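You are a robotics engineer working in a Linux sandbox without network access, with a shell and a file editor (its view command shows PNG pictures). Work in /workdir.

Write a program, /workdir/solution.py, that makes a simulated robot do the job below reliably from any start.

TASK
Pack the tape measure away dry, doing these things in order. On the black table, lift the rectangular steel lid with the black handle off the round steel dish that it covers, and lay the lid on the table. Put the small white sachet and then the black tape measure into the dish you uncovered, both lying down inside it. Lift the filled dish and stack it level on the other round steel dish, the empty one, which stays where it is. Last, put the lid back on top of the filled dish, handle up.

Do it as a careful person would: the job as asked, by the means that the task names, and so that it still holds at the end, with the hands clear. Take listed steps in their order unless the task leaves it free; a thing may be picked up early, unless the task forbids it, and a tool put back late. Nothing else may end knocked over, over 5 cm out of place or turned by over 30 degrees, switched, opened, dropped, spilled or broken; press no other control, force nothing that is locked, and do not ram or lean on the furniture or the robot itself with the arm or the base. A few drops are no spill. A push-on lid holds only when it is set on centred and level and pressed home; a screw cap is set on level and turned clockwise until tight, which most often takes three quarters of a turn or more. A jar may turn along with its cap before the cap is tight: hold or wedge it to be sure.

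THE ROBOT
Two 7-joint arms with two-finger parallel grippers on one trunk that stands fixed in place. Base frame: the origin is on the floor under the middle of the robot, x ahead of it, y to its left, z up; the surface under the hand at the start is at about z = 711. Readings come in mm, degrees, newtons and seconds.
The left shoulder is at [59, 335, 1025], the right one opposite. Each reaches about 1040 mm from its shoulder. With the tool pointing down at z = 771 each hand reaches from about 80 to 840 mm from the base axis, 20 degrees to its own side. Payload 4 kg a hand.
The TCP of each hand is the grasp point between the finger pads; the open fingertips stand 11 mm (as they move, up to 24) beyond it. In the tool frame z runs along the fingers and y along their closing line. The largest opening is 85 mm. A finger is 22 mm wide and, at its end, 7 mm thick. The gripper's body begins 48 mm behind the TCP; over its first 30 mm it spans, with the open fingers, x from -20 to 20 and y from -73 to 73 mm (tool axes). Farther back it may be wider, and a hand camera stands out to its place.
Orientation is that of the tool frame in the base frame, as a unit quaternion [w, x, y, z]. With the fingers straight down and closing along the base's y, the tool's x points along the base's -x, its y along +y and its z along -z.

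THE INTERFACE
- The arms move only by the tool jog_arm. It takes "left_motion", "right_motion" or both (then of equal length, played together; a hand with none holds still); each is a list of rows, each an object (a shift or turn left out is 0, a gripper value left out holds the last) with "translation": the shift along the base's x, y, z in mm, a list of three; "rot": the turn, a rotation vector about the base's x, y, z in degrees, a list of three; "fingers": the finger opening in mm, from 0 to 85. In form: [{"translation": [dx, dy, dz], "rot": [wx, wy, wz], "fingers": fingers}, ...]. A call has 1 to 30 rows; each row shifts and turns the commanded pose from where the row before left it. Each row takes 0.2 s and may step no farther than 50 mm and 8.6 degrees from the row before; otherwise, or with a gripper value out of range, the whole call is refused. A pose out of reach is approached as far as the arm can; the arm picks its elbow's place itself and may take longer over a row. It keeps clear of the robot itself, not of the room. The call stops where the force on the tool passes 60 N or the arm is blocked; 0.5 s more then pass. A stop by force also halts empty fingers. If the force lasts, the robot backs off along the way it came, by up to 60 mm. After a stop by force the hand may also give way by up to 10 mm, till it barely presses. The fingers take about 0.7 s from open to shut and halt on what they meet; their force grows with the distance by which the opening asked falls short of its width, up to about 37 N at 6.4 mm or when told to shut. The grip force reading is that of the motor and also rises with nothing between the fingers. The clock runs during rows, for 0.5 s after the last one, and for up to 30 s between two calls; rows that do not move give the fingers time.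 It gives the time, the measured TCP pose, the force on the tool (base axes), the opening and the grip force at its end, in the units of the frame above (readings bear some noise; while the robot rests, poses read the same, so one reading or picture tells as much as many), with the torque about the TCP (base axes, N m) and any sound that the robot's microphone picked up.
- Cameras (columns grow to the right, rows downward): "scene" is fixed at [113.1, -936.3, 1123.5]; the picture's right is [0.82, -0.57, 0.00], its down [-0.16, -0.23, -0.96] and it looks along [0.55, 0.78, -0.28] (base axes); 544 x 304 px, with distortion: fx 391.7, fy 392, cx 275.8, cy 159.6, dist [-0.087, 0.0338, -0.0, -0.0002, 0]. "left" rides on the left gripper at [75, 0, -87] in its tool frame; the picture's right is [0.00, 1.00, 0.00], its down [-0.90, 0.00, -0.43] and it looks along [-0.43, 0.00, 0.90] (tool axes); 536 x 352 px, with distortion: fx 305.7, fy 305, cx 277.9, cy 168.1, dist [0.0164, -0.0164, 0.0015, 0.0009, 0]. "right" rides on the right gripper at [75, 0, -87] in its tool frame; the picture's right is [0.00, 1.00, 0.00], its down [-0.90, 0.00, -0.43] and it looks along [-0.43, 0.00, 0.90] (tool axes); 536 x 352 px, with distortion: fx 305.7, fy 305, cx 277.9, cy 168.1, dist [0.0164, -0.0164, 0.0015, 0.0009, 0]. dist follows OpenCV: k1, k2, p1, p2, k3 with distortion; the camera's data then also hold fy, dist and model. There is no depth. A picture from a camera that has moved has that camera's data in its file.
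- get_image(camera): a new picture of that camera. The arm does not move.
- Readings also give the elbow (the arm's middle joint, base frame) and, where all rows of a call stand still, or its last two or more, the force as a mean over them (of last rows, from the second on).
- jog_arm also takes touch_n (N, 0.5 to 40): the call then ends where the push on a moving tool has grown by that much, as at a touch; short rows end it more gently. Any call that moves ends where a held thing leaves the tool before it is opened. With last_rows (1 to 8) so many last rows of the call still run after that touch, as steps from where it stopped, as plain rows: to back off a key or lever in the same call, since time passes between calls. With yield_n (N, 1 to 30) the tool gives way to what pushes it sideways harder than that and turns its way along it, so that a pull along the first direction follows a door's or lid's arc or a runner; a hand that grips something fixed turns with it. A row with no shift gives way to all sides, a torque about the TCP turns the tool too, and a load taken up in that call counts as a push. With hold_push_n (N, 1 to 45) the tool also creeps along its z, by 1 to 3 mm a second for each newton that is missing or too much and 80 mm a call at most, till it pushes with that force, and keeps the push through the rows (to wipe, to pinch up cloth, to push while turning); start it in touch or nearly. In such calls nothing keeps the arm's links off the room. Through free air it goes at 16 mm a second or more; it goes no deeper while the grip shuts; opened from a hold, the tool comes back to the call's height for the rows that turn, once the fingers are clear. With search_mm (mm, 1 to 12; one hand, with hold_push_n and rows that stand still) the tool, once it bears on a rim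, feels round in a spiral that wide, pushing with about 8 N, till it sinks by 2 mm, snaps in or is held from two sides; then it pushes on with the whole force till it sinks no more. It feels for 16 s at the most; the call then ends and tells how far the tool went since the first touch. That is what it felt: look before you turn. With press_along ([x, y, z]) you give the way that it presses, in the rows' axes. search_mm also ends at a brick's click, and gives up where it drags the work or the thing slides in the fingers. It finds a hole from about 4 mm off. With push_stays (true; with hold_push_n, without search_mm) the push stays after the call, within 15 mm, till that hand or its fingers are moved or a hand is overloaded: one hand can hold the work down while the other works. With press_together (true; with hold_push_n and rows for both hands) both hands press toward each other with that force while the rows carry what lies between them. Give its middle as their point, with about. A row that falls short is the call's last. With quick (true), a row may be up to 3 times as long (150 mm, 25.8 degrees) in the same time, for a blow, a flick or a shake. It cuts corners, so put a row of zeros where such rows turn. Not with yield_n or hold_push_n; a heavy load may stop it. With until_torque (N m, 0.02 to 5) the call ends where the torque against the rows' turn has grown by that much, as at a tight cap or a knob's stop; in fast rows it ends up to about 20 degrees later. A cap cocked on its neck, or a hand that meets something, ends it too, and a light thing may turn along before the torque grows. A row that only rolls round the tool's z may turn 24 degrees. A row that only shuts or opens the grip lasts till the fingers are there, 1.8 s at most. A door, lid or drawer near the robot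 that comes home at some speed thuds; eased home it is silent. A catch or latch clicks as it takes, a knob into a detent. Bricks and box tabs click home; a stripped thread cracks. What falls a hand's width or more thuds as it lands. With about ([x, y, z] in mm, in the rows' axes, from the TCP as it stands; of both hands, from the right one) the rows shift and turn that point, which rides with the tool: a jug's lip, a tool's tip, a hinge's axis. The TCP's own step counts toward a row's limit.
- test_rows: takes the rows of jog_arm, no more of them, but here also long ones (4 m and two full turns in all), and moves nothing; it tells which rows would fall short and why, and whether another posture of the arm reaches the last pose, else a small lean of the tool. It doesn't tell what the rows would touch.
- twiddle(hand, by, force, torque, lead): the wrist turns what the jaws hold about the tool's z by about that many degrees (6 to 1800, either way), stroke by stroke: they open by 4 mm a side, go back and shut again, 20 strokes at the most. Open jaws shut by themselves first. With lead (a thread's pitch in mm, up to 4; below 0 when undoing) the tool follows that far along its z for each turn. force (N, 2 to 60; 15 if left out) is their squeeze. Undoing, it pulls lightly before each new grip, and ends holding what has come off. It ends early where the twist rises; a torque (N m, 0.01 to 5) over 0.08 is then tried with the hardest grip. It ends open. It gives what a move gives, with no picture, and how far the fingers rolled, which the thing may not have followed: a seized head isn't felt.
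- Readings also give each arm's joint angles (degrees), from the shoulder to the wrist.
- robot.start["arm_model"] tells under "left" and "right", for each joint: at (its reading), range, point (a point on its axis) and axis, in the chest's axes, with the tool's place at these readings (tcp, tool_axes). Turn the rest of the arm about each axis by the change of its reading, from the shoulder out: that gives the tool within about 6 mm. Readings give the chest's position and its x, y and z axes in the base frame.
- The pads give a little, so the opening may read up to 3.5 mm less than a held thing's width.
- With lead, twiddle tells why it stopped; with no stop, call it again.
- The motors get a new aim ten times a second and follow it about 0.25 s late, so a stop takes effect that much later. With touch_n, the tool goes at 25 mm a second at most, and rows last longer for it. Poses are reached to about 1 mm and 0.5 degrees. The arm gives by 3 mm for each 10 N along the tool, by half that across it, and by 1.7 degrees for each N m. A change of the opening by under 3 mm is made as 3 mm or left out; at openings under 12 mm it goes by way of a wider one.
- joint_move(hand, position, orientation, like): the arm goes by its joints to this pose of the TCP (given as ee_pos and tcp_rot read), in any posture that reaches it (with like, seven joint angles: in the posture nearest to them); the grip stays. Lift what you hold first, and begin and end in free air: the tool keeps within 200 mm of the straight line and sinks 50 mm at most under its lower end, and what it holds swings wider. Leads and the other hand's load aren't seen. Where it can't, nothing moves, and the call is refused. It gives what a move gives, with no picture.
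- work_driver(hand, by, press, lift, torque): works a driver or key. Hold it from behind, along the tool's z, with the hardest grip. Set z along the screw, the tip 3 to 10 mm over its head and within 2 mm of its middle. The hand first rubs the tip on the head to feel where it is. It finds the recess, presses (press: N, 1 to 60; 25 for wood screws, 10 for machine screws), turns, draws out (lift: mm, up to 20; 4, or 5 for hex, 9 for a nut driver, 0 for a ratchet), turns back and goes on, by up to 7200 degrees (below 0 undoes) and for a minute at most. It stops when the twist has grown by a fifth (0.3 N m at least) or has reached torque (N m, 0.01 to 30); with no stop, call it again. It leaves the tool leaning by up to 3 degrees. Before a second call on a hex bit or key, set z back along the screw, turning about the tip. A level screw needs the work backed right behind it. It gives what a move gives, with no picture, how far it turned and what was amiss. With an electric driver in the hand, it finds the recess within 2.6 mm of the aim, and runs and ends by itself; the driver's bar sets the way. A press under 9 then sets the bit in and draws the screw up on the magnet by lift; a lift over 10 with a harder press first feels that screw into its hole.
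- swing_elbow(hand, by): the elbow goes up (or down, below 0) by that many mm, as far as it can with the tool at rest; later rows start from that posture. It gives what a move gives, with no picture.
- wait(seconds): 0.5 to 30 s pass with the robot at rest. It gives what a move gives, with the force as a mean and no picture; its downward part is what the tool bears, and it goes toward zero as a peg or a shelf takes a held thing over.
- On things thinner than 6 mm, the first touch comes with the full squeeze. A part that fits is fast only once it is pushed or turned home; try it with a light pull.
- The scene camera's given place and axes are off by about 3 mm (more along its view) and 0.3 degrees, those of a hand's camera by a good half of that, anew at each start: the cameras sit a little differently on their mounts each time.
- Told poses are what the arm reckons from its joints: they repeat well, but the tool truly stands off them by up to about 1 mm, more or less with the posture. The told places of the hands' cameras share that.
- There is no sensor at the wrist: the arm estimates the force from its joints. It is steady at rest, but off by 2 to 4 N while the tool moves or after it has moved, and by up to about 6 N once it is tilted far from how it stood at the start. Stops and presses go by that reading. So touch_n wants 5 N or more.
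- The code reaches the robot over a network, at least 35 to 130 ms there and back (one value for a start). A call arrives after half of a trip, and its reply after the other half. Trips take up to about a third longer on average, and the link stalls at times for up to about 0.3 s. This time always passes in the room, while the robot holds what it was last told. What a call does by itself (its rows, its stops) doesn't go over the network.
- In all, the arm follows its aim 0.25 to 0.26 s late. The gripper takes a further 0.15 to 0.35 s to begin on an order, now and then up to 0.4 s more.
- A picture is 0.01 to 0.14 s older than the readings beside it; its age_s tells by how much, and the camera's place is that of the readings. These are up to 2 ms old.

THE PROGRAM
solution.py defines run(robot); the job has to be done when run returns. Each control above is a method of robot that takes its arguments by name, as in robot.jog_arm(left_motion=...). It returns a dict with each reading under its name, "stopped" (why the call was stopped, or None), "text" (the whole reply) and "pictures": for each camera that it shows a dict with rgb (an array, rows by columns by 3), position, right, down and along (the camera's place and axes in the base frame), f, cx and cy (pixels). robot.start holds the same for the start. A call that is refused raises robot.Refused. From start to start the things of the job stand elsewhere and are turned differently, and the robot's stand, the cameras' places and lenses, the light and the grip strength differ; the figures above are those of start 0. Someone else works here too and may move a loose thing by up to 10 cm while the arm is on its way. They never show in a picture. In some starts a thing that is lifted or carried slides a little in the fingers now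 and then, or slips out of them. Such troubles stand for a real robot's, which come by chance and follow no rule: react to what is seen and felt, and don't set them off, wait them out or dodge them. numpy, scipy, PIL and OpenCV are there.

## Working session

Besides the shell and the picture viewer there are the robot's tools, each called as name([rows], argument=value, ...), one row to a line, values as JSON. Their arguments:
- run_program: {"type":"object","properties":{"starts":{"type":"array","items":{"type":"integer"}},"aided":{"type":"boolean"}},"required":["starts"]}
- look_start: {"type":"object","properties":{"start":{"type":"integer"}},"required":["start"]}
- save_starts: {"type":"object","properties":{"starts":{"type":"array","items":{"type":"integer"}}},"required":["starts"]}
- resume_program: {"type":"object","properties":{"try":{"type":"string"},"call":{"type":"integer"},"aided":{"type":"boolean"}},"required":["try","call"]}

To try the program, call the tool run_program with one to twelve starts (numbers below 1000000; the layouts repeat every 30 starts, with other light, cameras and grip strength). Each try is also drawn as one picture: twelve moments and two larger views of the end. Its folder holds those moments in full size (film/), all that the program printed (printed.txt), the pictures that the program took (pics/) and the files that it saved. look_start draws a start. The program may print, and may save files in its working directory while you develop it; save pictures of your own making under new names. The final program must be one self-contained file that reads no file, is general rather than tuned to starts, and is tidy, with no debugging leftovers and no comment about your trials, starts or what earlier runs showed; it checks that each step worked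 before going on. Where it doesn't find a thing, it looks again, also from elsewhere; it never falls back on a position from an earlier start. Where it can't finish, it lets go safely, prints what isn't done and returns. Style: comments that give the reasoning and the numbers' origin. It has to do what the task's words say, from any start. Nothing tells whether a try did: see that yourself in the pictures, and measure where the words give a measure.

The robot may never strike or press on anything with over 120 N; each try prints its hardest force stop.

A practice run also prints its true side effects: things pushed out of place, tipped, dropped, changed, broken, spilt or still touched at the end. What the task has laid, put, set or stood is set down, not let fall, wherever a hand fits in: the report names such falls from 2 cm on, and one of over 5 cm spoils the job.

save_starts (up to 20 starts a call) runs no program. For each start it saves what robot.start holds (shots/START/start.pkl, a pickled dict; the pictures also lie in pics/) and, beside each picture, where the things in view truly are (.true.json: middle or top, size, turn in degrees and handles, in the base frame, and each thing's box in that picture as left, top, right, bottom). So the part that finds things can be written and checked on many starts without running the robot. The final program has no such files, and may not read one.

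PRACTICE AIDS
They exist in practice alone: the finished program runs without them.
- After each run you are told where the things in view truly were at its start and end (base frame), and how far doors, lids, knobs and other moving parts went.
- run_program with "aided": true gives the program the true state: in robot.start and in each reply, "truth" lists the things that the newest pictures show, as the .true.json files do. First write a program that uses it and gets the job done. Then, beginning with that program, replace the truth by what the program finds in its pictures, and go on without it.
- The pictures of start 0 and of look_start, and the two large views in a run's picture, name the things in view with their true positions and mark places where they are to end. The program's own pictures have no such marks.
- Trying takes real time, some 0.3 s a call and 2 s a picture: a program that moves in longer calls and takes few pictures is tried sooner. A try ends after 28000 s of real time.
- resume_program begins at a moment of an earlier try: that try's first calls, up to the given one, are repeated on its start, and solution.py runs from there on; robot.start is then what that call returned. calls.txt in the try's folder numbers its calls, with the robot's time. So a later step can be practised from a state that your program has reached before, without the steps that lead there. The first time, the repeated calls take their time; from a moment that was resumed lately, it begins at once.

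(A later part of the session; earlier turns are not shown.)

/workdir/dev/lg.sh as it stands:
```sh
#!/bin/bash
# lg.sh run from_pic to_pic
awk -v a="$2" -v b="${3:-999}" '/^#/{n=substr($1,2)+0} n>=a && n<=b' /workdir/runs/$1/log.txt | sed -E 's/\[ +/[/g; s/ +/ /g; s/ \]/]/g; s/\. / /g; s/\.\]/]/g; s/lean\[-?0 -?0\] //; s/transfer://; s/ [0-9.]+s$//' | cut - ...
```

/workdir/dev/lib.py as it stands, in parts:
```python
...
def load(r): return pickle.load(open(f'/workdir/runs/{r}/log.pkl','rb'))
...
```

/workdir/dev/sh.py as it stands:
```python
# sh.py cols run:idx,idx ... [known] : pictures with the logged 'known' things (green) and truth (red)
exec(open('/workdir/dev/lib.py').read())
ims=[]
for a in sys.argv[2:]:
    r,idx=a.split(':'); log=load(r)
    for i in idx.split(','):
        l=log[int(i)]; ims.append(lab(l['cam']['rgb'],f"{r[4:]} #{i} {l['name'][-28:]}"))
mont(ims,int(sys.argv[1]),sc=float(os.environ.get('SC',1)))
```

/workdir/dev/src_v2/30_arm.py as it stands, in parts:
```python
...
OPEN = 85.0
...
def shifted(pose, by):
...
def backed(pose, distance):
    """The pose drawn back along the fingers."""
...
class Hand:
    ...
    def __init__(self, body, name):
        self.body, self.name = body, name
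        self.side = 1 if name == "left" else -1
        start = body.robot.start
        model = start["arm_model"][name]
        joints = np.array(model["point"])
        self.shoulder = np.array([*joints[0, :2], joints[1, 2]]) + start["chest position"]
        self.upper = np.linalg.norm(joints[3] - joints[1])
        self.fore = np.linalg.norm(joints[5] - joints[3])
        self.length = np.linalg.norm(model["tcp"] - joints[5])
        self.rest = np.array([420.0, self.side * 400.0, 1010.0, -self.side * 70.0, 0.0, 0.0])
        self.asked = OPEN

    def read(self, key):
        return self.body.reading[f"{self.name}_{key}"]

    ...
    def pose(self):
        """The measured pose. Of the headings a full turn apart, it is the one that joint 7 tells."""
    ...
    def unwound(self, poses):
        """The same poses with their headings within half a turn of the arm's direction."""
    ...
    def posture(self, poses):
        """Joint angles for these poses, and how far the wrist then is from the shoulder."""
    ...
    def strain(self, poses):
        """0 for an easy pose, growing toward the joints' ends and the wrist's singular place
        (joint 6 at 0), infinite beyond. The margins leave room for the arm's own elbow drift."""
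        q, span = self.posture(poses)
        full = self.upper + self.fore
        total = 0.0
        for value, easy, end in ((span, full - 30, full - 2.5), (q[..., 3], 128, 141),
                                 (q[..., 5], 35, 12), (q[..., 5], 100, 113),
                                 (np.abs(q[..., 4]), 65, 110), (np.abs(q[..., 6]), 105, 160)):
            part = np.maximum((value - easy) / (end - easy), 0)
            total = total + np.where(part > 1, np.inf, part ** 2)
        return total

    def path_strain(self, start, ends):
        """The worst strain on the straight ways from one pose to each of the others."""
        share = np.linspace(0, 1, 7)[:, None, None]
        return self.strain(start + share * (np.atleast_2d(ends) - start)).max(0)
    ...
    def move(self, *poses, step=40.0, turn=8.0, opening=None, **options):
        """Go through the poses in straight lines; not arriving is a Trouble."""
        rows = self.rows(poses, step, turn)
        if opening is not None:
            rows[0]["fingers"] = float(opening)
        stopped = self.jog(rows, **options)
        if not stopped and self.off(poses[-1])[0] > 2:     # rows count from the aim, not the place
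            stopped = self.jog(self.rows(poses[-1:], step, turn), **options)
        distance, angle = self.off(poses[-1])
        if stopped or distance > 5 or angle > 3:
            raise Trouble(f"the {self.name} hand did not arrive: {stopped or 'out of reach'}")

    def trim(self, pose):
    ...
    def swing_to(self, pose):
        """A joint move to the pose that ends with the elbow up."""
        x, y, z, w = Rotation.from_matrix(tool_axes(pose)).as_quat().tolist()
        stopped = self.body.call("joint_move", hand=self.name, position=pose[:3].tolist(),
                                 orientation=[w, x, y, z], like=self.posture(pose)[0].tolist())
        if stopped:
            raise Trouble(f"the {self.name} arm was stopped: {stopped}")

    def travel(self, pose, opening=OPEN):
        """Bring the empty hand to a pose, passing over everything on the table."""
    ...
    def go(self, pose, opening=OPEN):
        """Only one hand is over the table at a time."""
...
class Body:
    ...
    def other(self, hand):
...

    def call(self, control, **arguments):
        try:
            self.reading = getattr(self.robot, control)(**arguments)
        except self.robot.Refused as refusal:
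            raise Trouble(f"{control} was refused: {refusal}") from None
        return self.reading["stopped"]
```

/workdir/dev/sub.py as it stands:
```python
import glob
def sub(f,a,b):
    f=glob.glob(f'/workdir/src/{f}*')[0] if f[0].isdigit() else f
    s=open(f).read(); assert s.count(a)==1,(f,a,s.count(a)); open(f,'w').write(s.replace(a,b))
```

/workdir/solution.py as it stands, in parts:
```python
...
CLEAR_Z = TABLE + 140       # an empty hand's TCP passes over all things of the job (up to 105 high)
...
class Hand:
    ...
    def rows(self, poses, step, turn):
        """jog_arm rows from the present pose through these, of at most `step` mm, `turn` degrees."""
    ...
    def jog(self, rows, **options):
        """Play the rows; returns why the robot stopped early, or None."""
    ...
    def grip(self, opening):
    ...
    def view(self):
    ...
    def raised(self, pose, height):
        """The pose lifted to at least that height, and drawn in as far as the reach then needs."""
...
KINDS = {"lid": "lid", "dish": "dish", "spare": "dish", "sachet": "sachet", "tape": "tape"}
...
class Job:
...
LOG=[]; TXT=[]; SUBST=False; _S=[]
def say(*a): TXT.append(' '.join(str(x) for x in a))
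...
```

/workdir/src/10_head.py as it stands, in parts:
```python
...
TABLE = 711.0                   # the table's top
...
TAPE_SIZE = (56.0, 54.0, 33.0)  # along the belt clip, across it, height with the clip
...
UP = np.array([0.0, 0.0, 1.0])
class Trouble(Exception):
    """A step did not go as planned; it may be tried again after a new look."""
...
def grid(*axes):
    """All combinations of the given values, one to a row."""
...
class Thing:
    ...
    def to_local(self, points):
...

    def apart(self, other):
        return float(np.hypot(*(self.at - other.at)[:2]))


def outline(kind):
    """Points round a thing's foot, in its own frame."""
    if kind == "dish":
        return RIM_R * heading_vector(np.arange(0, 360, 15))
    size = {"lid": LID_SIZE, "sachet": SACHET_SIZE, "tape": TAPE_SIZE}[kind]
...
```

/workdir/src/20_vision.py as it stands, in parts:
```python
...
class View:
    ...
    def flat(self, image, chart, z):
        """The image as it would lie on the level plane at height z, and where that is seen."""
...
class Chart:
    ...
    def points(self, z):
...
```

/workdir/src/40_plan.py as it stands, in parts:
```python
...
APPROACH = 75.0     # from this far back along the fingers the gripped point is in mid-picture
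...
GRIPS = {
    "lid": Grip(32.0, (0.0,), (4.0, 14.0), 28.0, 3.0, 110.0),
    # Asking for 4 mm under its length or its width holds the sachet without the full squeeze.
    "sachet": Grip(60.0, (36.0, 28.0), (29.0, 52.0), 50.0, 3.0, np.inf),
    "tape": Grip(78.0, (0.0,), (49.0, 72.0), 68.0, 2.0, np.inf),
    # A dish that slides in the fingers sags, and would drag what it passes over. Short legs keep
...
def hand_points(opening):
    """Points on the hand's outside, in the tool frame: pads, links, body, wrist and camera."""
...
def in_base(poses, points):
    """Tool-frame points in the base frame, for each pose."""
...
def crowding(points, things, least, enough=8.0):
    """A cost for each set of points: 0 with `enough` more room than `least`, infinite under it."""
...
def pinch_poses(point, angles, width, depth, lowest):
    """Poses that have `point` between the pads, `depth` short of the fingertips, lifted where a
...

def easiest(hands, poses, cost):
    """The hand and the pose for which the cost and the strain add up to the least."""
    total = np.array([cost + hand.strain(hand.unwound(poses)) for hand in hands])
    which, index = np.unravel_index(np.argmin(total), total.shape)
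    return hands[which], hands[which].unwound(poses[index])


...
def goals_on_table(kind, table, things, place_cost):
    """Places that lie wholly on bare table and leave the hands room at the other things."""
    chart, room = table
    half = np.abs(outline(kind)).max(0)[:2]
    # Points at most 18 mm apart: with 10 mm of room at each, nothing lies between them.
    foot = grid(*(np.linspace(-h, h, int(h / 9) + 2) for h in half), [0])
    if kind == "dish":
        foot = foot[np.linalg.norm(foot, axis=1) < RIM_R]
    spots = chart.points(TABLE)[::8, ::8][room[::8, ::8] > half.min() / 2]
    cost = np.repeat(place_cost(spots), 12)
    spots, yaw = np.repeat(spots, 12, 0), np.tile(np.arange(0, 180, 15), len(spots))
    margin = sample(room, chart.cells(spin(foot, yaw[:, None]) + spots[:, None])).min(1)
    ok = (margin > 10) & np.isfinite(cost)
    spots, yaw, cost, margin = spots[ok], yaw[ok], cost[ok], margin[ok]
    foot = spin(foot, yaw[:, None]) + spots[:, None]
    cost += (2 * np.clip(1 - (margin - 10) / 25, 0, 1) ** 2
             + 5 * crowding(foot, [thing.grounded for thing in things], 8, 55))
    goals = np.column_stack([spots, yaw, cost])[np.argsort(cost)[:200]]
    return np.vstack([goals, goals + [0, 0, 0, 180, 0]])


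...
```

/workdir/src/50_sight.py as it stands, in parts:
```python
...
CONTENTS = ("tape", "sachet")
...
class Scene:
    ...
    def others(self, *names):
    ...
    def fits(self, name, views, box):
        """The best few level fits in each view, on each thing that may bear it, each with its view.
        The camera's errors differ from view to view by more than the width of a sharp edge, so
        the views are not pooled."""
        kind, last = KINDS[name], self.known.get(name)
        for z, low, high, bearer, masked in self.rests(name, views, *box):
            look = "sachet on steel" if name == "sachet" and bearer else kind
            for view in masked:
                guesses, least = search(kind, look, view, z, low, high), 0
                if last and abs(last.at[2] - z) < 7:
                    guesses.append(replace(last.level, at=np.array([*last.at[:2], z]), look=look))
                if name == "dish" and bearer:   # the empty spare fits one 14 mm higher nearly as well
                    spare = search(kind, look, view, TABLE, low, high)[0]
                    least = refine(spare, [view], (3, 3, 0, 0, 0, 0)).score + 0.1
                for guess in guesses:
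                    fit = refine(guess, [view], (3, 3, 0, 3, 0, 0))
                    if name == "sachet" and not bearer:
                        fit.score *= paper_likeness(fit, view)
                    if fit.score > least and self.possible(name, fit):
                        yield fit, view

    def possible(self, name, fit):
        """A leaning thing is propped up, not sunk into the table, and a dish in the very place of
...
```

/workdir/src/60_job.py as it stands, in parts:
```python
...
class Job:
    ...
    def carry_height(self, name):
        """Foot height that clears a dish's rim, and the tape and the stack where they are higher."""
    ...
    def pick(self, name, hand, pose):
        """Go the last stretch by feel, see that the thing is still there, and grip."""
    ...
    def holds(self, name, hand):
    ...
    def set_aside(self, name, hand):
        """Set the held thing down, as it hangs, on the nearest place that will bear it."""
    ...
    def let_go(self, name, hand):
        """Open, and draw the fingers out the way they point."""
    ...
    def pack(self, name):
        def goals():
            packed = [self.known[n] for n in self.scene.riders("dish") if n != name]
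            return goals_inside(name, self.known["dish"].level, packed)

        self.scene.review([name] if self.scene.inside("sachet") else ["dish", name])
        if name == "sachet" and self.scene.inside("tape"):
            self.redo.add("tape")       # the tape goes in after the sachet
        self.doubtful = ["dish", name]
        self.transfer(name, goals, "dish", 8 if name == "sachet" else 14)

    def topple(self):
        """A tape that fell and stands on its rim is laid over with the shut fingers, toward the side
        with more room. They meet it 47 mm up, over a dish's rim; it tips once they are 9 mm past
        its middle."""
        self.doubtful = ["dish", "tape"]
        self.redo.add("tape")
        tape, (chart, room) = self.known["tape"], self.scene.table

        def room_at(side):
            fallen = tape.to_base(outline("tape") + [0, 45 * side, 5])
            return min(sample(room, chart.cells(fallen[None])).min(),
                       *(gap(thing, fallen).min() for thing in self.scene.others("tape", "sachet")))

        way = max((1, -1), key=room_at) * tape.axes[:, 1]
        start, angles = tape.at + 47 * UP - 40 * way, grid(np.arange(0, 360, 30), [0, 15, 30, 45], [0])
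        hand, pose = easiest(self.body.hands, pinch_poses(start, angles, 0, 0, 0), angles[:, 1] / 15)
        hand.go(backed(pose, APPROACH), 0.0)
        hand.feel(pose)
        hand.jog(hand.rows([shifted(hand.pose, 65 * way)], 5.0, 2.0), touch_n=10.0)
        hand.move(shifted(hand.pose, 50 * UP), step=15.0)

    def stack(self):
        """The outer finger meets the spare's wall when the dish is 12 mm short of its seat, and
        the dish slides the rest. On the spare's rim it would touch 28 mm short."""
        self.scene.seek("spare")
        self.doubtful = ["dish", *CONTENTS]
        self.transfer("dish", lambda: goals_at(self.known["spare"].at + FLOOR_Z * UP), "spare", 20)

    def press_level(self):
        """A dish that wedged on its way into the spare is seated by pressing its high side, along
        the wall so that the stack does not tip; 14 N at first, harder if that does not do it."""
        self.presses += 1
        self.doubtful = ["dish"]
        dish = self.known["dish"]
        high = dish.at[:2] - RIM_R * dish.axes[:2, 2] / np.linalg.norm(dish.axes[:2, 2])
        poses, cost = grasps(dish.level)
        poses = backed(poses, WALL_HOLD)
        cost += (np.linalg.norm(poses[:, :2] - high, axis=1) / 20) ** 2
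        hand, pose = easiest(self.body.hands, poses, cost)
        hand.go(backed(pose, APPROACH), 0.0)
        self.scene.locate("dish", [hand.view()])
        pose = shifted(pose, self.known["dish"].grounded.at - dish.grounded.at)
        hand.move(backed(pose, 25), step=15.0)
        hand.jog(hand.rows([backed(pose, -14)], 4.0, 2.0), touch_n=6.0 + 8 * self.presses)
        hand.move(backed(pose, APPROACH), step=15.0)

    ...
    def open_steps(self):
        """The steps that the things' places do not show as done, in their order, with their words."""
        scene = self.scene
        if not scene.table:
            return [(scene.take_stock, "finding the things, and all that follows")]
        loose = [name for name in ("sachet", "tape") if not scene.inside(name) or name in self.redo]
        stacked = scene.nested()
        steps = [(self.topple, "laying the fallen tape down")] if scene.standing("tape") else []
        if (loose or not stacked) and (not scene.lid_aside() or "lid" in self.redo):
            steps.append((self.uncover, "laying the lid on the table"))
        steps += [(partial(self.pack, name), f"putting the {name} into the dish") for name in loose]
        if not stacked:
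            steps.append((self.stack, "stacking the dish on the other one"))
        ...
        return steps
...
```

```bash
cd /workdir && dev/lg.sh 018_start61 12 31; echo ------; grep -A200 FAULT runs/018_start74/log.txt | cut -c1-150 | grep -E 'tumbled |TROUBLE|feel|plan|ok' | head -50
```

```text
#12 t107 pack/review/seek:dish/look_near l [517 93 867 -60 15 -0] w84.7
 loc dish ok [535.1 63 711] y0 s0.90 err[-0.9 -1 0] dyaw0 ttilt0 moved1
#13 t111 pack/review/seek:sachet/look_near l [816 258 859 -60 25 0] w84.7
 loc sachet ok [843.4 206 711] y167 s0.89 err[-0.6 0 0] dyaw0 ttilt0 moved2
 plan sachet l c4.7 pick[842 206 736 -13 18 0] place[504 45 750 30 18 0] goal[505 46 725 210 0]
#14 t115 pack/sachet/reach_for l [819 212 808 -12 18 -0] w60.0
 loc sachet ok [844.8 205.7 721] y167 s0.84 err[0.8 -0.3 10] dyaw-0 ttilt0 BAD moved2
 plan sachet l c1.2 pick[844 206 746 -13 18 0] place[504 45 750 30 18 0] goal[505 46 725 210 0]
#15 t118 pack/sachet/reach_for l [820 212 815 -13 18 -0] w60.0
 loc sachet ok [845 205.9 721] y167 s0.85 err[1 -0.1 10] dyaw-0 ttilt0 BAD moved0
 feel() -> None at [844.6 206.9 746.3] F[-0.2 2.4 -0.4] w60.0
 feel() -> None at [843.8 205.9 732.2] F[0.2 2.5 1.2] w60.0
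#16 t125 pack/sachet/pick l [844 206 732 -13 18 -0] w60.0
 near sachet s0.75 err[1 -0.1 10] dyaw-0 ttilt0 BAD
 grip 36 -> 40.0 g18
#17 t129 pack/sachet/deliver/carry l [845 205 786 -13 18 0] w40.0
 held tilt0 err[0.5 0.9 8.7] dyaw0 ttilt0 BAD g18
#18 t133 pack/sachet/deliver/carry l [511 49 786 30 18 -0] w40.0
 held tilt0 err[0.5 2 9.4] dyaw0 ttilt0 BAD g18
 loc dish ok [536.7 63.2 711] y0 s0.81 err[0.7 -0.8 0] dyaw0 ttilt0 moved2
 feel() -> 19.9 at [511.4 47.3 749.6] F[-0.3 0.2 -0.3] w40.0
#19 t139 pack/sachet/deliver/carry l [511 48 786 30 18 -0] w40.0
 held tilt0 err[0.8 1.4 9.9] dyaw-0 ttilt0 BAD g18
#20 t140 pack/sachet/deliver/carry l [513 48 786 30 18 -0] w40.0
 held tilt0 err[0.5 1.8 10] dyaw-0 ttilt0 BAD g18
 loc dish ok [536.6 63.3 711] y0 s0.80 err[0.6 -0.7 0] dyaw0 ttilt0 moved0
 feel() -> 20.0 at [512.4 48.6 749.7] F[0.9 2.5 0.9] w40.0
#21 t146 pack/sachet/deliver/carry l [513 48 786 30 18 -0] w40.0
 held tilt0 err[0.6 1.1 10] dyaw-0 ttilt0 BAD g18
#22 t147 pack/sachet/deliver/carry l [513 49 785 30 18 -0] w40.0
 held tilt0 err[0.8 1.5 9.7] dyaw-0 ttilt0 BAD g18
 loc dish ok [536.5 63.3 711] y0 s0.82 err[0.5 -0.7 0] dyaw0 ttilt0 moved0
 feel() -> 19.9 at [512.4 48.7 749.6] F[1 1 0] w40.0
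#23 t152 pack/sachet/deliver/carry l [512 48 786 30 18 -0] w40.0
 held tilt0 err[0.9 1 10.5] dyaw-0 ttilt0 BAD g18
#24 t153 pack/sachet/deliver/carry l [513 49 785 30 18 -0] w40.0
 held tilt0 err[1 0.8 9.9] dyaw-0 ttilt0 BAD g18
 loc dish ok [536.7 63.2 711] y0 s0.86 err[0.7 -0.8 0] dyaw0 ttilt0 moved0
 feel() -> 19.9 at [513.1 48.6 749.6] F[0.6 1.9 -0.5] w40.0
#25 t158 pack/sachet/deliver/carry l [513 50 786 30 18 -0] w40.0
 held tilt0 err[0.5 1.3 9.3] dyaw-0 ttilt0 BAD g18
#26 t159 pack/sachet/deliver/carry l [513 48 786 30 18 -0] w40.0
 held tilt0 err[0.6 1.6 9.8] dyaw-0 ttilt0 BAD g17
 loc dish ok [536.7 63.2 711] y0 s0.84 err[0.7 -0.8 0] dyaw0 ttilt0 moved0
 feel() -> 20.1 at [512.9 47.7 749.8] F[1.2 1.1 1] w40.0
#27 t164 pack/sachet/deliver/carry l [513 48 786 30 18 0] w40.0
 held tilt0 err[0.8 1.7 10.2] dyaw-0 ttilt0 BAD g17
#28 t165 pack/sachet/deliver/carry l [513 48 785 30 19 0] w40.0
 held tilt0 err[0.5 0.8 9.6] dyaw-0 ttilt0 BAD g18
 loc dish ok [536.7 63.2 711] y0 s0.87 err[0.7 -0.8 0] dyaw0 ttilt0 moved0
 feel() -> 19.9 at [512 48.4 749.6] F[0.5 0.7 1.3] w40.0
 TROUBLE the sachet did not come to rest in its place
 feel(12.0,) -> 34.2 at [534.3 62.9 749.8] F[1.5 1.5 -0.7] w40.0
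#29 t184 review/seek:dish/look_near l [485 33 860 30 25 -0] w85.3
 loc dish ok [536.8 63.7 711] y0 s0.92 err[0.8 -0.3 0] dyaw0 ttilt0 moved1
#30 t186 review/seek:sachet/look_near l [482 34 883 30 25 0] w85.3
 loc sachet ok [534.7 62.7 725] y210 s0.52 err[0.7 0.7 0] dyaw0 ttilt0 moved1
#31 t190 pack/review/seek:tape/look_near l [432 -188 859 30 25 -0] w85.3
 loc tape ok [485.8 -159.6 711] y119 s0.80 err[-1.2 -0.6 -0.5] dyaw1 ttilt0 moved2
 plan tape NONE goals=0
 plan tape r c2.9 pick[487 -161 745 29 -0 14] place[471 222 745 30 -0 14] goal[470 224 711 120 0]
------
   TROUBLE injected
   TROUBLE the tape slipped out of the fingers
#24 t199 review/seek:dish/look_near l [556.  22. 862.   0.  15.  15.] w85.2
   loc dish  ok [588.2  62.7 711. ] y0 lean[0. 0.] s0.61 err[ 2.2 -1.3  0. ] dyaw0 ttilt0 moved0 0.2s
#25 t202 review/seek:tape/look_near l [502. -20. 927.   0.  15.   0.] w85.2
#26 t206 review/seek:tape/look_near l [ 416. -138.  937.   -0.   45.   30.] w85.2
#27 t210 review/seek:tape/look_for_tumbled/look_round l [462. -20. 978.   0.  25.  -0.] w85.2
#28 t214 review/seek:tape/look_for_tumbled/look_round l [562. 117. 952.  -0.   5. -30.] w85.2
#29 t224 review/seek:tape/look_for_tumbled/look_round r [ 605. -172.  932.   60.   35.   30.] w85.2
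   tumbled standing 2 [545.  -35.7 711. ] y327 s0.55 err[  4.    3.3 -11.5] dyaw3 ttilt90 
#30 t231 review/seek:tape/look_for_tumbled/look_round r [514. -88. 888.  60.  25.   0.] w85.2
#31 t234 review/seek:tape/look_for_tumbled/look_round r [471.   5. 878.  60.   5. -30.] w85.2
#32 t240 review/seek:tape/look_for_tumbled/look_round r [559.  13. 892.  15.  -5. -15.] w85.2
   tumbled standing 1 [541.4 -38.  711. ] y324 s0.60 err[  0.4   1.  -11.5] dyaw0 ttilt90 
   feel() -> None at [564.4  -5.9 780.8] F[-1.2 -0.2  2.6] w0.0
#33 t267 review/seek:dish/look_near l [555.  62. 868.  -0.  15.   0.] w85.2
   loc dish  ok [589.   62.9 711. ] y0 lean[0. 0.] s0.64 err[ 3.  -1.1  0. ] dyaw0 ttilt0 moved1 0.2s
#34 t270 review/seek:tape/look_near l [508. -38. 866.  -0.  15.  -0.] w85.2
#35 t274 review/seek:tape/look_near l [ 422. -155.  879.    1.   45.   30.] w85.2
#36 t279 review/seek:tape/look_for_tumbled/look_round l [468. -38. 978.  -0.  25.   0.] w85.2
#37 t283 review/seek:tape/look_for_tumbled/look_round l [568.  98. 951.   0.   5. -30.] w85.2
#38 t293 review/seek:tape/look_for_tumbled/look_round r [ 611. -190.  931.   60.   35.   30.] w85.2
   tumbled standing 1 [522.3 -86.  711. ] y-8 s0.59 err[  2.3   2.  -11.5] dyaw1 ttilt90 
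#39 t301 review/seek:tape/look_for_tumbled/look_round r [ 492. -139.  889.   60.   25.   -0.] w85.2
#40 t304 review/seek:tape/look_for_tumbled/look_round r [ 594. -129.  877.   60.    5.   30.] w85.2
#41 t308 review/seek:tape/look_for_tumbled/look_round r [559. -50. 893. 105.  -5.  15.] w85.2
   tumbled standing 1 [520.8 -87.5 711. ] y-8 s0.65 err[  0.8   0.5 -11.5] dyaw1 ttilt90 
   feel() -> None at [525.8 -48.6 782.7] F[-1.6  0.5  3.1] w0.0
#42 t334 review/seek:dish/look_near l [555.  63. 868.  -0.  15.   0.] w85.2
   loc dish  ok [588.7  62.  711. ] y0 lean[0. 0.] s0.66 err[ 2.7 -2.   0. ] dyaw0 ttilt0 moved1 0.2s
#43 t337 review/seek:tape/look_near l [487. -88. 866.   0.  15.  -0.] w85.2
#44 t342 review/seek:tape/look_near l [ 400. -205.  878.    0.   45.   30.] w85.2
#45 t348 review/seek:tape/look_for_tumbled/look_round l [447. -87. 978.  -0.  25.   0.] w85.2
#46 t351 review/seek:tape/look_for_tumbled/look_round l [547.  49. 952.   0.   5. -30.] w85.2
#47 t362 review/seek:tape/look_for_tumbled/look_round r [ 591. -241.  931.   60.   35.   30.] w85.2
   tumbled standing 1 [ 520.8 -139.7  711. ] y10 s0.58 err[  1.8   1.3 -11.5] dyaw4 ttilt90 
#48 t369 review/seek:tape/look_for_tumbled/look_round r [ 490. -192.  889.   60.   25.   -0.] w85.2
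#49 t372 review/seek:tape/look_for_tumbled/look_round r [447. -99. 878.  60.   5. -30.] w85.2
#50 t380 review/seek:tape/look_for_tumbled/look_round r [541. -57. 878. -15.   5. -30.] w85.2
   tumbled standing 1 [ 517.5 -140.2  711. ] y188 s0.58 err[ -1.5   0.8 -11.5] dyaw-178 ttilt90 
   feel() -> None at [ 511.8 -100.9  781.1] F[-1.6 -0.4  1.6] w0.0
#51 t413 review/seek:dish/look_near l [554.  62. 867.  -0.  15.  -0.] w85.2
   loc dish  ok [588.9  61.9 711. ] y0 lean[0. 0.] s0.66 err[ 2.9 -2.1  0. ] dyaw0 ttilt0 moved0 0.2s
#52 t416 review/seek:tape/look_near l [ 484. -141.  867.    0.   15.   -0.] w85.2
   TROUBLE the left hand did not arrive: out of reach
#53 t426 review/seek:dish/look_near l [522.  38. 854. -15.  25.  15.] w85.2
   loc dish  ok [588.3  65.9 711. ] y0 lean[0. 0.] s0.60 err[2.3 1.9 0. ] dyaw0 ttilt0 moved4 0.2s
#54 t429 review/seek:tape/look_near l [ 459. -124.  858.  -15.   25.    0.] w85.2
#55 t434 review/seek:tape/look_near l [590. -46. 917. -30.   5. -30.] w85.2
#56 t440 review/seek:tape/look_for_tumbled/look_round l [532. -67. 978. -30.  15. -15.] w85.2
```

```bash
cd /workdir && tail -32 runs/018_start88/calls.txt | cut -c1-330; grep -c . runs/018_start88/calls.txt; grep -l 'refused' runs/*/log.txt
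```

```text
252 346.0 s test_rows
253 346.7 s jog_arm
254 348.5 s jog_arm
255 348.5 s get_image
256 348.9 s test_rows
257 349.6 s jog_arm
258 351.4 s jog_arm
259 351.5 s get_image
260 352.1 s test_rows
261 353.2 s jog_arm
262 353.4 s test_rows
263 354.1 s jog_arm
264 356.0 s jog_arm
265 356.1 s get_image
266 356.4 s test_rows
267 357.2 s jog_arm
268 358.9 s jog_arm
269 359.0 s get_image
270 359.6 s test_rows
271 360.8 s jog_arm
272 360.9 s test_rows
273 361.7 s jog_arm
274 363.5 s jog_arm
275 363.5 s get_image
276 363.9 s test_rows
277 364.6 s jog_arm
278 366.4 s jog_arm
279 366.4 s get_image
280 367.0 s test_rows
281 368.2 s jog_arm
282 376.1 s joint_move
283 377.1 s jog_arm
283
runs/018_start88/log.txt
```

```bash
cd /workdir && dev/lg.sh 018_start74 52 120 | grep -vE 'look_round|NOTFOUND' | head -70 | cut -c1-150
```

```text
#52 t416 review/seek:tape/look_near l [484 -141 867 0 15 -0] w85.2
 TROUBLE the left hand did not arrive: out of reach
#53 t426 review/seek:dish/look_near l [522 38 854 -15 25 15] w85.2
 loc dish ok [588.3 65.9 711] y0 s0.60 err[2.3 1.9 0] dyaw0 ttilt0 moved4
#54 t429 review/seek:tape/look_near l [459 -124 858 -15 25 0] w85.2
#55 t434 review/seek:tape/look_near l [590 -46 917 -30 5 -30] w85.2
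 tumbled standing 2 [527.4 -178.4 711] y20 s0.56 err[0.4 1.6 -11.5] dyaw3 ttilt90 
 tumbled standing 2 [525 -180.2 711] y16 s0.61 err[-2 -0.2 -11.5] dyaw-1 ttilt90 
 feel() -> None at [513.7 -141.2 781.2] F[-2.1 0.1 1.5] w0.0
#62 t500 review/seek:dish/look_near l [555 66 867 -0 15 -0] w84.8
 loc dish ok [588.7 62 711] y0 s0.65 err[2.7 -2 0] dyaw0 ttilt0 moved4
#63 t504 review/seek:tape/look_near l [465 -181 858 0 25 0] w84.8
#64 t508 review/seek:tape/look_near l [570 -71 917 -15 5 -30] w84.8
 tumbled upturned [542.2 -225.4 711] y107 s0.55 err[-0.8 1.6 -0.5] dyaw176 ttilt180 
 tumbled upturned [542.8 -226 711] y105 s0.65 err[-0.2 1 -0.5] dyaw174 ttilt180 
#71 t550 pack/review/seek:tape/look_near r [522 -274 862 15 15 15] w85.2
#72 t554 pack/review/seek:tape/look_near r [493 -118 916 15 15 -30] w85.2
 tumbled upturned [541.2 -226 711] y101 s0.57 err[-1.8 1 -0.5] dyaw170 ttilt180 
 tumbled upturned [541 -225.6 711] y108 s0.58 err[-2 1.4 -0.5] dyaw177 ttilt180 
 plan tape r c0.5 pick[541 -226 735 18 -0 0] place[577 42 749 60 -0 0] goal[577 42 725 150 0]
#79 t590 pack/tape/reach_for r [542 -225 810 18 -0 0] w78.4
 feel() -> None at [540.4 -224 734.7] F[-0.3 0.7 0.1] w78.4
 grip 0 -> 56.0 g43
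#80 t598 pack/tape/deliver/carry r [540 -225 795 18 0 -0] w56.0
 held tilt0 s0.77/t2 s0.77/t2 err[-0.9 -0.7 -0.9] dyaw177 ttilt180 BAD g44
#81 t602 pack/tape/deliver/carry r [577 42 794 60 0 -0] w56.0
 held tilt0 s0.77/t2 s0.77/t2 err[-0.3 -0.3 -0.6] dyaw177 ttilt180 BAD g44
 loc dish ok [586.1 61.6 711] y0 s0.79 err[0.1 -2.4 0] dyaw0 ttilt0 moved3
 feel() -> 10.0 at [577.3 41.7 749.4] F[-0.5 -0.5 -0.1] w56.0
#82 t614 review/seek:dish/look_near r [569 32 868 60 15 0] w84.8
 loc dish ok [586 60.6 711] y0 s0.89 err[0 -3.4 0] dyaw0 ttilt0 moved1
#83 t617 review/seek:tape/look_near r [562 11 882 60 15 -0] w84.8
#84 t621 review/seek:tape/look_near r [620 -122 892 60 45 30] w84.8
 tumbled upturned [577.8 39.6 725] y153 s0.63 err[-1.2 -3.4 -0.5] dyaw-179 ttilt180 
 tumbled upturned [580.5 43 725] y147 s0.70 err[1.5 -0 -0.5] dyaw175 ttilt180 
#91 t674 stack/seek:spare/look_near r [565 214 859 75 25 0] w84.8
 loc spare ok [582.6 273.8 711] y0 s0.87 err[0.6 -3.2 0] dyaw0 ttilt0 moved3
 plan dish l c4.2 pick[550 -2 751 -30 -0 22] place[546 211 765 -30 -0 22] goal[583 274 725 0 0]
#92 t685 stack/dish/reach_for l [536 -26 821 -30 -0 22] w20.0
 loc dish ok [591.1 63.9 711] y0 s0.59 err[5.1 -0.1 0] dyaw0 ttilt0 moved6
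 feel() -> None at [554.5 1.6 751.4] F[-1.7 0 1.4] w20.0
#93 t690 stack/dish/pick l [554 2 751 -30 0 22] w20.0
 near dish s0.77 err[5.1 -0.1 0] dyaw0 ttilt0
 grip 0 -> 5.2 g42
#94 t694 stack/dish/deliver/carry l [555 1 812 -30 0 22] w5.2
 held tilt0 s0.57/t4 s0.57/t2 err[1.2 -1.5 -3.2] dyaw-0 ttilt2 g42
#95 t696 stack/dish/deliver/carry l [553 44 812 -30 0 22] w5.2
 held tilt0 s0.65/t4 s0.65/t2 err[2.1 -1.3 -3] dyaw-0 ttilt2 g42
#96 t698 stack/dish/deliver/carry l [552 85 812 -30 0 22] w5.2
 held tilt0 s0.64/t2 s0.66/t2 err[1.8 -0.7 -4] dyaw-0 ttilt2 g43
#97 t699 stack/dish/deliver/carry l [550 128 812 -30 0 22] w5.2
 held tilt0 s0.65/t2 s0.66/t2 err[1.7 -1.5 -1.3] dyaw-0 ttilt2 g42
#98 t700 stack/dish/deliver/carry l [548 168 811 -30 0 22] w5.2
 held tilt0 s0.68/t2 s0.68/t3 err[1.1 -1.4 -1] dyaw-0 ttilt2 g42
#99 t702 stack/dish/deliver/carry l [546 212 812 -30 -0 22] w5.2
 held tilt0 s0.65/t2 s0.65/t2 err[1.3 -2 -1.3] dyaw-0 ttilt2 g42
 loc spare ok [584.5 274.5 711] y0 s0.46 err[2.5 -2.5 0] dyaw0 ttilt0 moved2
 feel() -> 18.5 at [547.2 212 774.4] F[0.8 3.6 -1] w4.4
#100 t713 review/seek:dish/look_near l [579 277 893 -30 5 0] w85.2
 loc sachet ok [591.7 294 739] y155 s0.69 err[2.7 1 0] dyaw1 ttilt0 moved8
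 loc dish ok [572.3 257.7 725] y0 s0.71 err[2.3 -2.3 0] dyaw0 ttilt0 moved20
#101 t718 review/seek:tape/look_near l [561 242 898 -30 5 0] w85.2
#102 t722 review/seek:tape/look_near l [549 387 926 -30 35 -30] w85.2
 tumbled upturned [569.9 247.7 739] y152 s0.72 err[2.9 0.7 -0.5] dyaw177 ttilt180 
 tumbled upturned [567.6 246.7 739] y152 s0.76 err[0.6 -0.3 -0.5] dyaw177 ttilt180 
 loc sachet ok [592.3 293.2 739] y155 s0.67 err[3.3 0.2 0] dyaw1 ttilt0 moved1
 plan lid l c0.5 pick[792 224 752 -91 -0 7] place[571 258 812 -90 -0 7] goal[572 258 771 90 0]
#109 t760 cover/lid/reach_for l [783 225 827 -91 0 7] w32.0
 loc lid ok [792.1 224.6 711] y89 s0.87 err[1.1 -0.4 0] dyaw-0 ttilt0 moved1
 feel() -> None at [792.3 225 752.3] F[-2 0.9 1.3] w32.0
```

```bash
cd /workdir && cat dev/lib.py | head -40; ls runs | tr '\n' ' '; cat > dev/t18.py <<'P'
import pickle,glob,numpy as np,re
for f in sorted(glob.glob('runs/0*/log.pkl')):
    if f<'runs/007': continue
    try: log=pickle.load(open(f,'rb'))
    except Exception as e: print(f,e); continue
    D=[(i,l['name'],[np.array(t['centre']) for t in l['truth'] or [] if t['name']=='steel parts dish']) for i,l in enumerate(log)]
    pre=[(i,d) for i,n,ds in D if 'seek:spare' in n for d in ds if np.hypot(*(d[:2]-log[i]['known']['spare'][1][:2]))<40]
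    post=[(i,d) for i,n,ds in D for d in ds if len(ds)==2 and np.hypot(*(ds[0]-ds[1])[:2])<10 and d[2]<735 and max(x[2] for x in ds)<752 and 'stack/' not in n]
    if pre and post:
        txt=open(f.replace('.pkl','.txt')).read()
        m=re.findall(r'stack/dish/pick.*\n.*\n   grip 0 -> (\S+) g(\d+)',txt); fe=re.findall(r'loc spare.*\n   feel\(\) -> (\S+)',txt)
        print(f[5:-8],(post[0][1]-pre[-1][1])[:2],(post[-1][1]-pre[-1][1])[:2],m,fe)
P
python3 dev/t18.py
```

```text
import pickle,json,time,sys,glob,os
sys.path.insert(0,'/workdir/dev')
from mont import mont,lab
exec(''.join(open(f).read() for f in sorted(glob.glob('/workdir/src/[1-9]*.py'))))
np.set_printoptions(suppress=True,precision=1,linewidth=200)
KIND={'parts bath lid':'lid','steel parts dish':'dish','desiccant sachet':'sachet','tape measure':'tape'}
HH={'lid':19,'dish':21,'sachet':2,'tape':16.5}
def truths(tr,kind=None):
    return [replace(Thing(KIND[t['name']],np.array(t['centre'])-HH[KIND[t['name']]]*UP,t['yaw']),score=t['tilt']) for t in tr if t['name'] in KIND and kind in (None,KIND[t['name']])]
def mkview(l):
    if 'pose' in l: return View(l['cam'],l['pose'][:3],tool_axes(l['pose']),l['w'])
    return View(l['cam'],l['p'],l['R'],l['w'])
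def load(r): return pickle.load(open(f'/workdir/runs/{r}/log.pkl','rb'))
def draw(v,things,im=None,col=(0,255,0),mask=True):
    if im is None:
        im=v.rgb.astype(np.uint8).copy()
        if mask: im[v.clear==0,0]=np.minimum(255,im[v.clear==0,0].astype(int)+60)
    for t in things:
        if t is None: continue
        for u in v.project(t.to_base(SHAPES[t.kind].edges[:,:3])):
            if 0<=u[0]<im.shape[1]-1 and 0<=u[1]<im.shape[0]-1: im[int(round(u[1])),int(round(u[0]))]=col
    return im
003_start22 004_start20 005_start20 006_start20 007_start30 007_start37 008_start30 008_start37 009_start30 009_start37 010_start30 010_start37 010_start42 010_start51 011_start37 011_start42 011_start51 011_start58 012_start102 012_start103 012_start106 012_start117 012_start118 012_start95 013_start106 014_start106 015_start106 016_start61 016_start63 016_start67 016_start69 016_start74 016_start81 017_start31 017_start39 017_start45 017_start49 018_start61 018_start63 018_start70 018_start74 018_start85 018_start88 010_start30 [0. 0.] [0. 0.] [] []
010_start37 [0. 0.] [0. 0.] [] []
011_start37 [-1.  0.] [-1.  0.] [] ['22.3']
011_start42 [-2.  0.] [-2.  0.] [] []
011_start51 [ 0. -2.] [ 0. -2.] [] []
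011_start58 [-5.  0.] [-5.  0.] [] ['17.0']
012_start102 [0. 0.] [0. 0.] [] ['23.9']
012_start103 [0. 0.] [0. 0.] [] ['23.2']
012_start106 [0. 2.] [0. 2.] [] ['19.8']
012_start117 [0. 0.] [0. 0.] [] ['21.8']
012_start118 [-5.  0.] [-5.  0.] [] ['19.0']
012_start95 [-7.  0.] [-7.  0.] [] ['20.0']
015_start106 [0. 0.] [0. 0.] [] ['23.9']
016_start67 [0. 0.] [0. 0.] [] ['23.2']
016_start69 [7. 2.] [7. 2.] [] []
016_start81 [-5.  0.] [-5.  0.] [] ['20.3']
018_start63 [-1.  0.] [-1.  0.] [] ['18.7']
018_start70 [0. 0.] [0. 0.] [] ['22.0']
018_start74 [-12. -17.] [-12. -17.] [] ['18.5']
018_start85 [0. 0.] [0. 0.] [] ['22.8']
```

```bash
cd /workdir && cp -r src dev/src_v3 && cat > /tmp/e2.py <<'P'
exec(open('dev/sub.py').read())
sub('10','''    def apart(self, other):
        return float(np.hypot(*(self.at - other.at)[:2]))
''','''    def apart(self, other):
        return float(np.hypot(*(self.at - other.at)[:2]))

    def spans(self, points):
        """Whether the points lie within its outline, seen from above."""
        share = self.to_local(points)[..., :2] / np.abs(outline(self.kind)).max(0)[:2]
        return np.linalg.norm(share, 2 if self.kind == "dish" else np.inf, axis=-1) < 1
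''')
# bearers
sub('50','''                    if fit.score > least and self.possible(name, fit):
                        yield fit, view
''','''                    if fit.score > least and self.possible(name, fit) and self.borne(name, fit, bearer):
                        yield fit, view

    def borne(self, name, fit, bearer):
        """One view hardly tells a small thing's height, but it can only be on what is below it."""
        if bearer:
            return self.known[bearer].spans(fit.at)
        low = [thing for thing in self.others(*CONTENTS) if thing.at[2] < TABLE + 8]
        return name not in CONTENTS or not any(thing.spans(fit.at) for thing in low)
''')
sub('40','''    spots = chart.points(TABLE)[::8, ::8][room[::8, ::8] > half.min() / 2]
''','''    spots = chart.points(TABLE)[::8, ::8][room[::8, ::8] > half.min() / 2]
    for thing in things:
        spots = spots[~thing.spans(spots)]
''')
sub('60','''            self.redo.add("tape")       # the tape goes in after the sachet
''','''            self.redo.add("tape")       # the tape goes in after the sachet
        if name == "tape" and not len(goals()):
            self.redo.add("sachet")
            raise Trouble("the sachet leaves no room for the tape")
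''')
# barred poses
sub('30','''        self.asked = OPEN

    def read''','''        self.asked = OPEN
        self.barred = []        # poses that the arm would not take, as those near its own trunk

    def read''')
sub('30','''            total = total + np.where(part > 1, np.inf, part ** 2)
        return total
''','''            total = total + np.where(part > 1, np.inf, part ** 2)
        for barred in self.barred:
            change = np.abs(poses - barred)
            total = total + 20 * ((change[..., :2].max(-1) < 50) & (change[..., 3:].max(-1) < 20))
        return total
''')
sub('30','''        if stopped or distance > 5 or angle > 3:
            raise''','''        if stopped or distance > 5 or angle > 3:
            self.barred.append(poses[-1])
            raise''')
sub('30','''        stopped = self.body.call("joint_move", hand=self.name, position=pose[:3].tolist(),
                                 orientation=[w, x, y, z], like=self.posture(pose)[0].tolist())
        if stopped:
            raise Trouble(f"the {self.name} arm was stopped: {stopped}")
''','''        stopped = self.body.call("joint_move", hand=self.name, position=pose[:3].tolist(),
                                 orientation=[w, x, y, z], like=self.posture(pose)[0].tolist())
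        if stopped:
            self.barred.append(pose)
            raise Trouble(f"the {self.name} arm did not swing round: {stopped}")
''')
sub('30','''    def call(self, control, **arguments):
        try:
            self.reading = getattr(self.robot, control)(**arguments)
        except self.robot.Refused as refusal:
            raise Trouble(f"{control} was refused: {refusal}") from None
        return self.reading["stopped"]
''','''    def call(self, control, **arguments):
        """Returns why the call was stopped or refused, or None."""
        try:
            self.reading = getattr(self.robot, control)(**arguments)
        except self.robot.Refused as refusal:
            return str(refusal)
        return self.reading["stopped"]
''')
# easiest with several poses
sub('40','''def easiest(hands, poses, cost):
    """The hand and the pose for which the cost and the strain add up to the least."""
    total = np.array([cost + hand.strain(hand.unwound(poses)) for hand in hands])
    which, index = np.unravel_index(np.argmin(total), total.shape)
    return hands[which], hands[which].unwound(poses[index])
''','''def easiest(hands, cost, *stages):
    """The hand, and its pose at each stage, for which the cost and the strains add up to the least."""
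    total = np.array([cost + sum(hand.strain(hand.unwound(poses)) for poses in stages) for hand in hands])
    which, index = np.unravel_index(np.argmin(total), total.shape)
    if not np.isfinite(total[which, index]):
        raise Trouble("neither hand reaches there")
    return hands[which], *(hands[which].unwound(poses[index]) for poses in stages)
''')
sub('60','hand, pose = easiest(self.body.hands, poses, cost)','hand, pose = easiest(self.body.hands, cost, poses)')
s=open('src/60_job.py').read()
a=s.index('    def topple(self):'); b=s.index('    def stack(self):')
s=s[:a]+'''    def lay_down(self):
        """A tape that fell and stands on its rim, 56 mm high and 27 thick, is taken by that rim,
        leaned over by 65 degrees and set on the table: from 26 degrees on it comes to lie flat."""
        self.doubtful = ["dish", "tape"]
        tape, wide = self.known["tape"], GRIPS["tape"].wide
        lift = (self.carry_height("tape") - tape.at[2]) * UP
        angles = grid([tape.yaw - 90, tape.yaw + 90], [-30, -15, 0, 35, 50, 65], [0])
        picks, ends = (pinch_poses(tape.at + 28 * UP, a, TAPE_SIZE[0], 11, TABLE)
                       for a in (angles, angles + np.sign(20 - angles) * [0, 65, 0]))
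        cost = (crowding(in_base(picks, hand_points(wide)), self.scene.others("tape"), 0)
                + (picks[:, 4] / 40) ** 2 + (ends[:, 4] / 50) ** 2)
        hand, pick, end = easiest(self.body.hands, cost, picks, shifted(ends, lift))
        hand.go(backed(pick, APPROACH), wide)
        try:
            self.pick("tape", hand, pick)
            self.known["tape"] = replace(tape, at=tape.at + lift, look="upturned")
            hand.move(shifted(pick, lift), end, step=22.0, turn=6.0)
        finally:
            if self.holds("tape", hand):
                self.set_aside("tape", hand)
            self.let_go("tape", hand)

'''+s[b:]
s=s.replace('self.topple','self.lay_down')
open('src/60_job.py','w').write(s)
P
python3 /tmp/e2.py && grep -n "hand.jog\|self.jog" src/*.py
```

```text
src/30_arm.py:154:        stopped = self.jog(rows, **options)
src/30_arm.py:156:            stopped = self.jog(self.rows(poses[-1:], step, turn), **options)
src/30_arm.py:173:        while self.jog(self.rows([pose], 4.0, 2.0), touch_n=force):
src/30_arm.py:184:        self.jog([{"fingers": float(opening)}])
src/30_arm.py:224:            self.jog(self.rows([way[0], self.raised(here, SWING_Z)], 40.0, 8.0))
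src/60_job.py:79:            hand.jog([{"translation": [0, 0, swing + (0 if name == "sachet" else 2)]}])
src/60_job.py:194:        hand.jog(hand.rows([backed(hand.pose, 30)], 8.0, 8.0))
src/60_job.py:195:        hand.jog(hand.rows([hand.raised(backed(hand.pose, 30), CLEAR_Z)], 30.0, 8.0))
src/60_job.py:287:        hand.jog(hand.rows([backed(pose, -14)], 4.0, 2.0), touch_n=6.0 + 8 * self.presses)
```

```bash
cd /workdir && dev/build.sh dev 0 018_start74 91 && cat >> solution.py <<'P'

def _lg(self,name,hand):
    def snap(tag):
        v=hand.view(); say('   SNAP',tag,hand.pose[:3],hand.opening,np.array(hand.read('force')),[(t['centre'],t['tilt']) for t in LOG[-1]['truth'] if t['name']=='steel parts dish'])
    snap('before')
    wider = hand.opening + 9 * self.holds(name, hand)
    hand.grip(np.clip(wider, GRIPS[KINDS[name]].loose, OPEN)); snap('opened')
    for i in range(5):
        hand.jog(hand.rows([backed(hand.pose, 6)], 8.0, 8.0)); snap('back')
    hand.jog(hand.rows([hand.raised(backed(hand.pose, 30), CLEAR_Z)], 30.0, 8.0)); snap('up')
    raise SystemError('stop')
Job.let_go=_lg
P
```

```text
resume at call 435 stack/seek:spare/look_near
1788 lines
```

resume_program(try="018_start74", call=435, aided=true)

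```text
start 74: the program ran to its end; ended at 720 s after 46 calls; force stops 0; side effects: none; picture: runs/019_start74/film.png
truly, at the start (base frame, mm): parts bath lid middle [586.0, 63.0, 772.0], turned 90.0 degrees; black card table top [666.0, -66.0, 711.0], turned 90.0 degrees; desiccant sachet middle [968.0, 170.0, 713.0], turned -56.0 degrees; steel parts dish middle [586.0, 63.0, 732.0], turned 90.0 degrees; tape measure middle [495.0, -88.0, 728.0], turned 17.0 degrees; steel parts dish middle [582.0, 277.0, 732.0], turned -31.0 degrees; tape lock slide middle [500.0, -116.0, 725.0], slid to 0.0 (shut 0.0, open 6.0); tape hook middle [516.0, -107.0, 725.0], slid to -0.0 (shut 0.0, open 210.0); square lock nut middle [379.0, -179.0, 724.0], turned to 180.0 degrees (shut 0.0, open 180.0); combination square middle [381.0, -40.0, 717.0], turned 76.0 degrees; yellow square head middle [388.0, -190.0, 721.0], slid to -0.0 (shut -20.0, open 301.0); mobile phone middle [681.0, -121.0, 716.0], turned 57.0 degrees; test supply middle [563.0, 540.0, 763.0], turned 90.0 degrees; short bush bracket middle [377.0, -419.0, 780.0], turned to 0.0 degrees (shut 0.0, open 45.0)
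truly, at the end (base frame, mm): parts bath lid middle [791.0, 225.0, 730.0], turned 89.0 degrees; black card table top [666.0, -66.0, 711.0], turned 90.0 degrees; desiccant sachet middle [591.0, 302.0, 741.0], turned -29.0 degrees; steel parts dish middle [576.0, 270.0, 746.0], turned 99.0 degrees; tape measure middle [573.0, 255.0, 756.0], turned -20.0 degrees; steel parts dish middle [576.0, 270.0, 732.0], turned -31.0 degrees; tape hook middle [595.0, 273.0, 758.0], slid to -0.0 (shut 0.0, open 210.0); short bush bracket middle [377.0, -419.0, 780.0], turned to 0.0 degrees (shut 0.0, open 45.0); combination square middle [381.0, -40.0, 717.0], turned 76.0 degrees; blue bleed nipple cap middle [627.0, -470.0, 788.0], turned 99.0 degrees; far sway bar arm middle [284.0, -544.0, 753.0], turned to -0.0 degrees (shut 0.0, open 25.0); test supply middle [563.0, 540.0, 763.0], turned 90.0 degrees; yellow square head middle [388.0, -190.0, 721.0], slid to -0.0 (shut -20.0, open 301.0); mobile phone middle [681.0, -121.0, 716.0], turned 57.0 degrees; sway bar middle [818.0, -490.0, 757.0], turned 99.0 degrees; red test probe middle [800.0, 497.0, 722.0], turned -90.0 degrees
truly, parts that move: tape lock slide slides from 0 (shut) to 6 (open) mm: 0 at the start, 0 to 0 on the way, 0 at the end; tape hook slides from 0 (shut) to 210 (open) mm: -0 at the start, -0 to -0 on the way, -0 at the end; square lock nut turns from 0 (shut) to 180 (open) degrees: 180 at the start, 180 to 180 on the way, 180 at the end; yellow square head slides from -20 (shut) to 301 (open) mm: -0 at the start, -0 to -0 on the way, -0 at the end; short bush bracket turns from 0 (shut) to 45 (open) degrees: 0 at the start, 0 to 0 on the way, 0 at the end; far sway bar arm turns from 0 (shut) to 25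 (open) degrees: -0 at the start, -0 to -0 on the way, -0 at the end; loom connector turns from -15 (shut) to 60 (open) degrees: -1.1 at the start, -1.1 to -1.1 on the way, -1.1 at the end; caliper slider slides from 0 (shut) to 150 (open) mm: 55 at the start, 55 to 55 on the way, 55 at the end
n(robot)
         ~~~~^^^^^^^
  File "solution.py", line 1659, in run
    job.work()
    ~~~~~~~~^^
  File "solution.py", line 1649, in work
    steps[0][0]()
    ~~~~~~~~~~~^^
  File "solution.py", line 1595, in stack
    self.transfer("dish", lambda: goals_at(self.known["spare"].at + FLOOR_Z * UP), "spare", 20)
    ~~~~~~~~~~~~~^^^^^^^^^^^^^^^^^^^^^^^^^^^^^^^^^^^^^^^^^^^^^^^^^^^^^^^^^^^^^^^^^^^^^^^^^^^^^^
  File "solution.py", line 1538, in transfer
    self.let_go(name, hand)
    ~~~~~~~~~~~^^^^^^^^^^^^
  File "solution.py", line 1798, in _lg
    raise SystemError('stop')
SystemError: stop

bad 0 notfound 0 slid 0 pics 17
```

```bash
cd /workdir && grep -E 'SNAP|feel|spare' runs/019_start74/log.txt | cut -c1-200; python3 dev/sh.py 3 019_start74:9,10,11,12,14,16
```

```text
#0 t681 stack/seek:spare/look_near r [565. 214. 858.  75.  25.   0.] w84.8
   loc spare  ok [582.7 273.8 711. ] y0 lean[0. 0.] s0.86 err[ 0.7 -3.2  0. ] dyaw0 ttilt0 moved3 0.3s
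   feel() -> None at [555.    1.6 750.2] F[-1.4 -0.1  1.9] w20.0
   loc spare  ok [584.3 274.5 711. ] y0 lean[0. 0.] s0.49 err[ 2.3 -2.5  0. ] dyaw0 ttilt0 moved2 0.2s
   feel() -> 21.2 at [549.  213.3 774.9] F[ 0.4  4.6 -1.1] w4.4
   SNAP before [549.  213.3 774.9] 4.4 [ 0.4  4.6 -1.1] [([584.0, 278.0, 755.0], 2), ([581.0, 276.0, 733.0], 1)]
   SNAP opened [549.6 213.4 775.4] 16.0 [0.6 4.1 1.3] [([582.0, 278.0, 753.0], 1), ([580.0, 275.0, 732.0], 0)]
   SNAP back [547.2 210.9 779.7] 15.6 [ 1.1  3.7 -2. ] [([575.0, 273.0, 751.0], 6), ([577.0, 271.0, 732.0], 0)]
   SNAP back [545.8 206.9 786.1] 16.4 [-1.9 -0.7 -1. ] [([575.0, 271.0, 747.0], 2), ([576.0, 270.0, 732.0], 0)]
   SNAP back [544.5 206.3 791.4] 16.0 [-1.6  0.5 -0.5] [([575.0, 271.0, 748.0], 3), ([576.0, 270.0, 732.0], 0)]
   SNAP back [544.  204.7 797.3] 16.0 [-1.2  0.6  1.2] [([576.0, 270.0, 746.0], 0), ([576.0, 270.0, 732.0], 0)]
   SNAP back [543.2 202.7 802.6] 16.0 [-1.1  0.3  0.7] [([576.0, 270.0, 746.0], 0), ([576.0, 270.0, 732.0], 0)]
   SNAP up [537.2 193.1 851.6] 16.0 [-1.7  0.8  0.9] [([576.0, 270.0, 746.0], 0), ([576.0, 270.0, 732.0], 0)]
    self.transfer("dish", lambda: goals_at(self.known["spare"].at + FLOOR_Z * UP), "spare", 20)
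```

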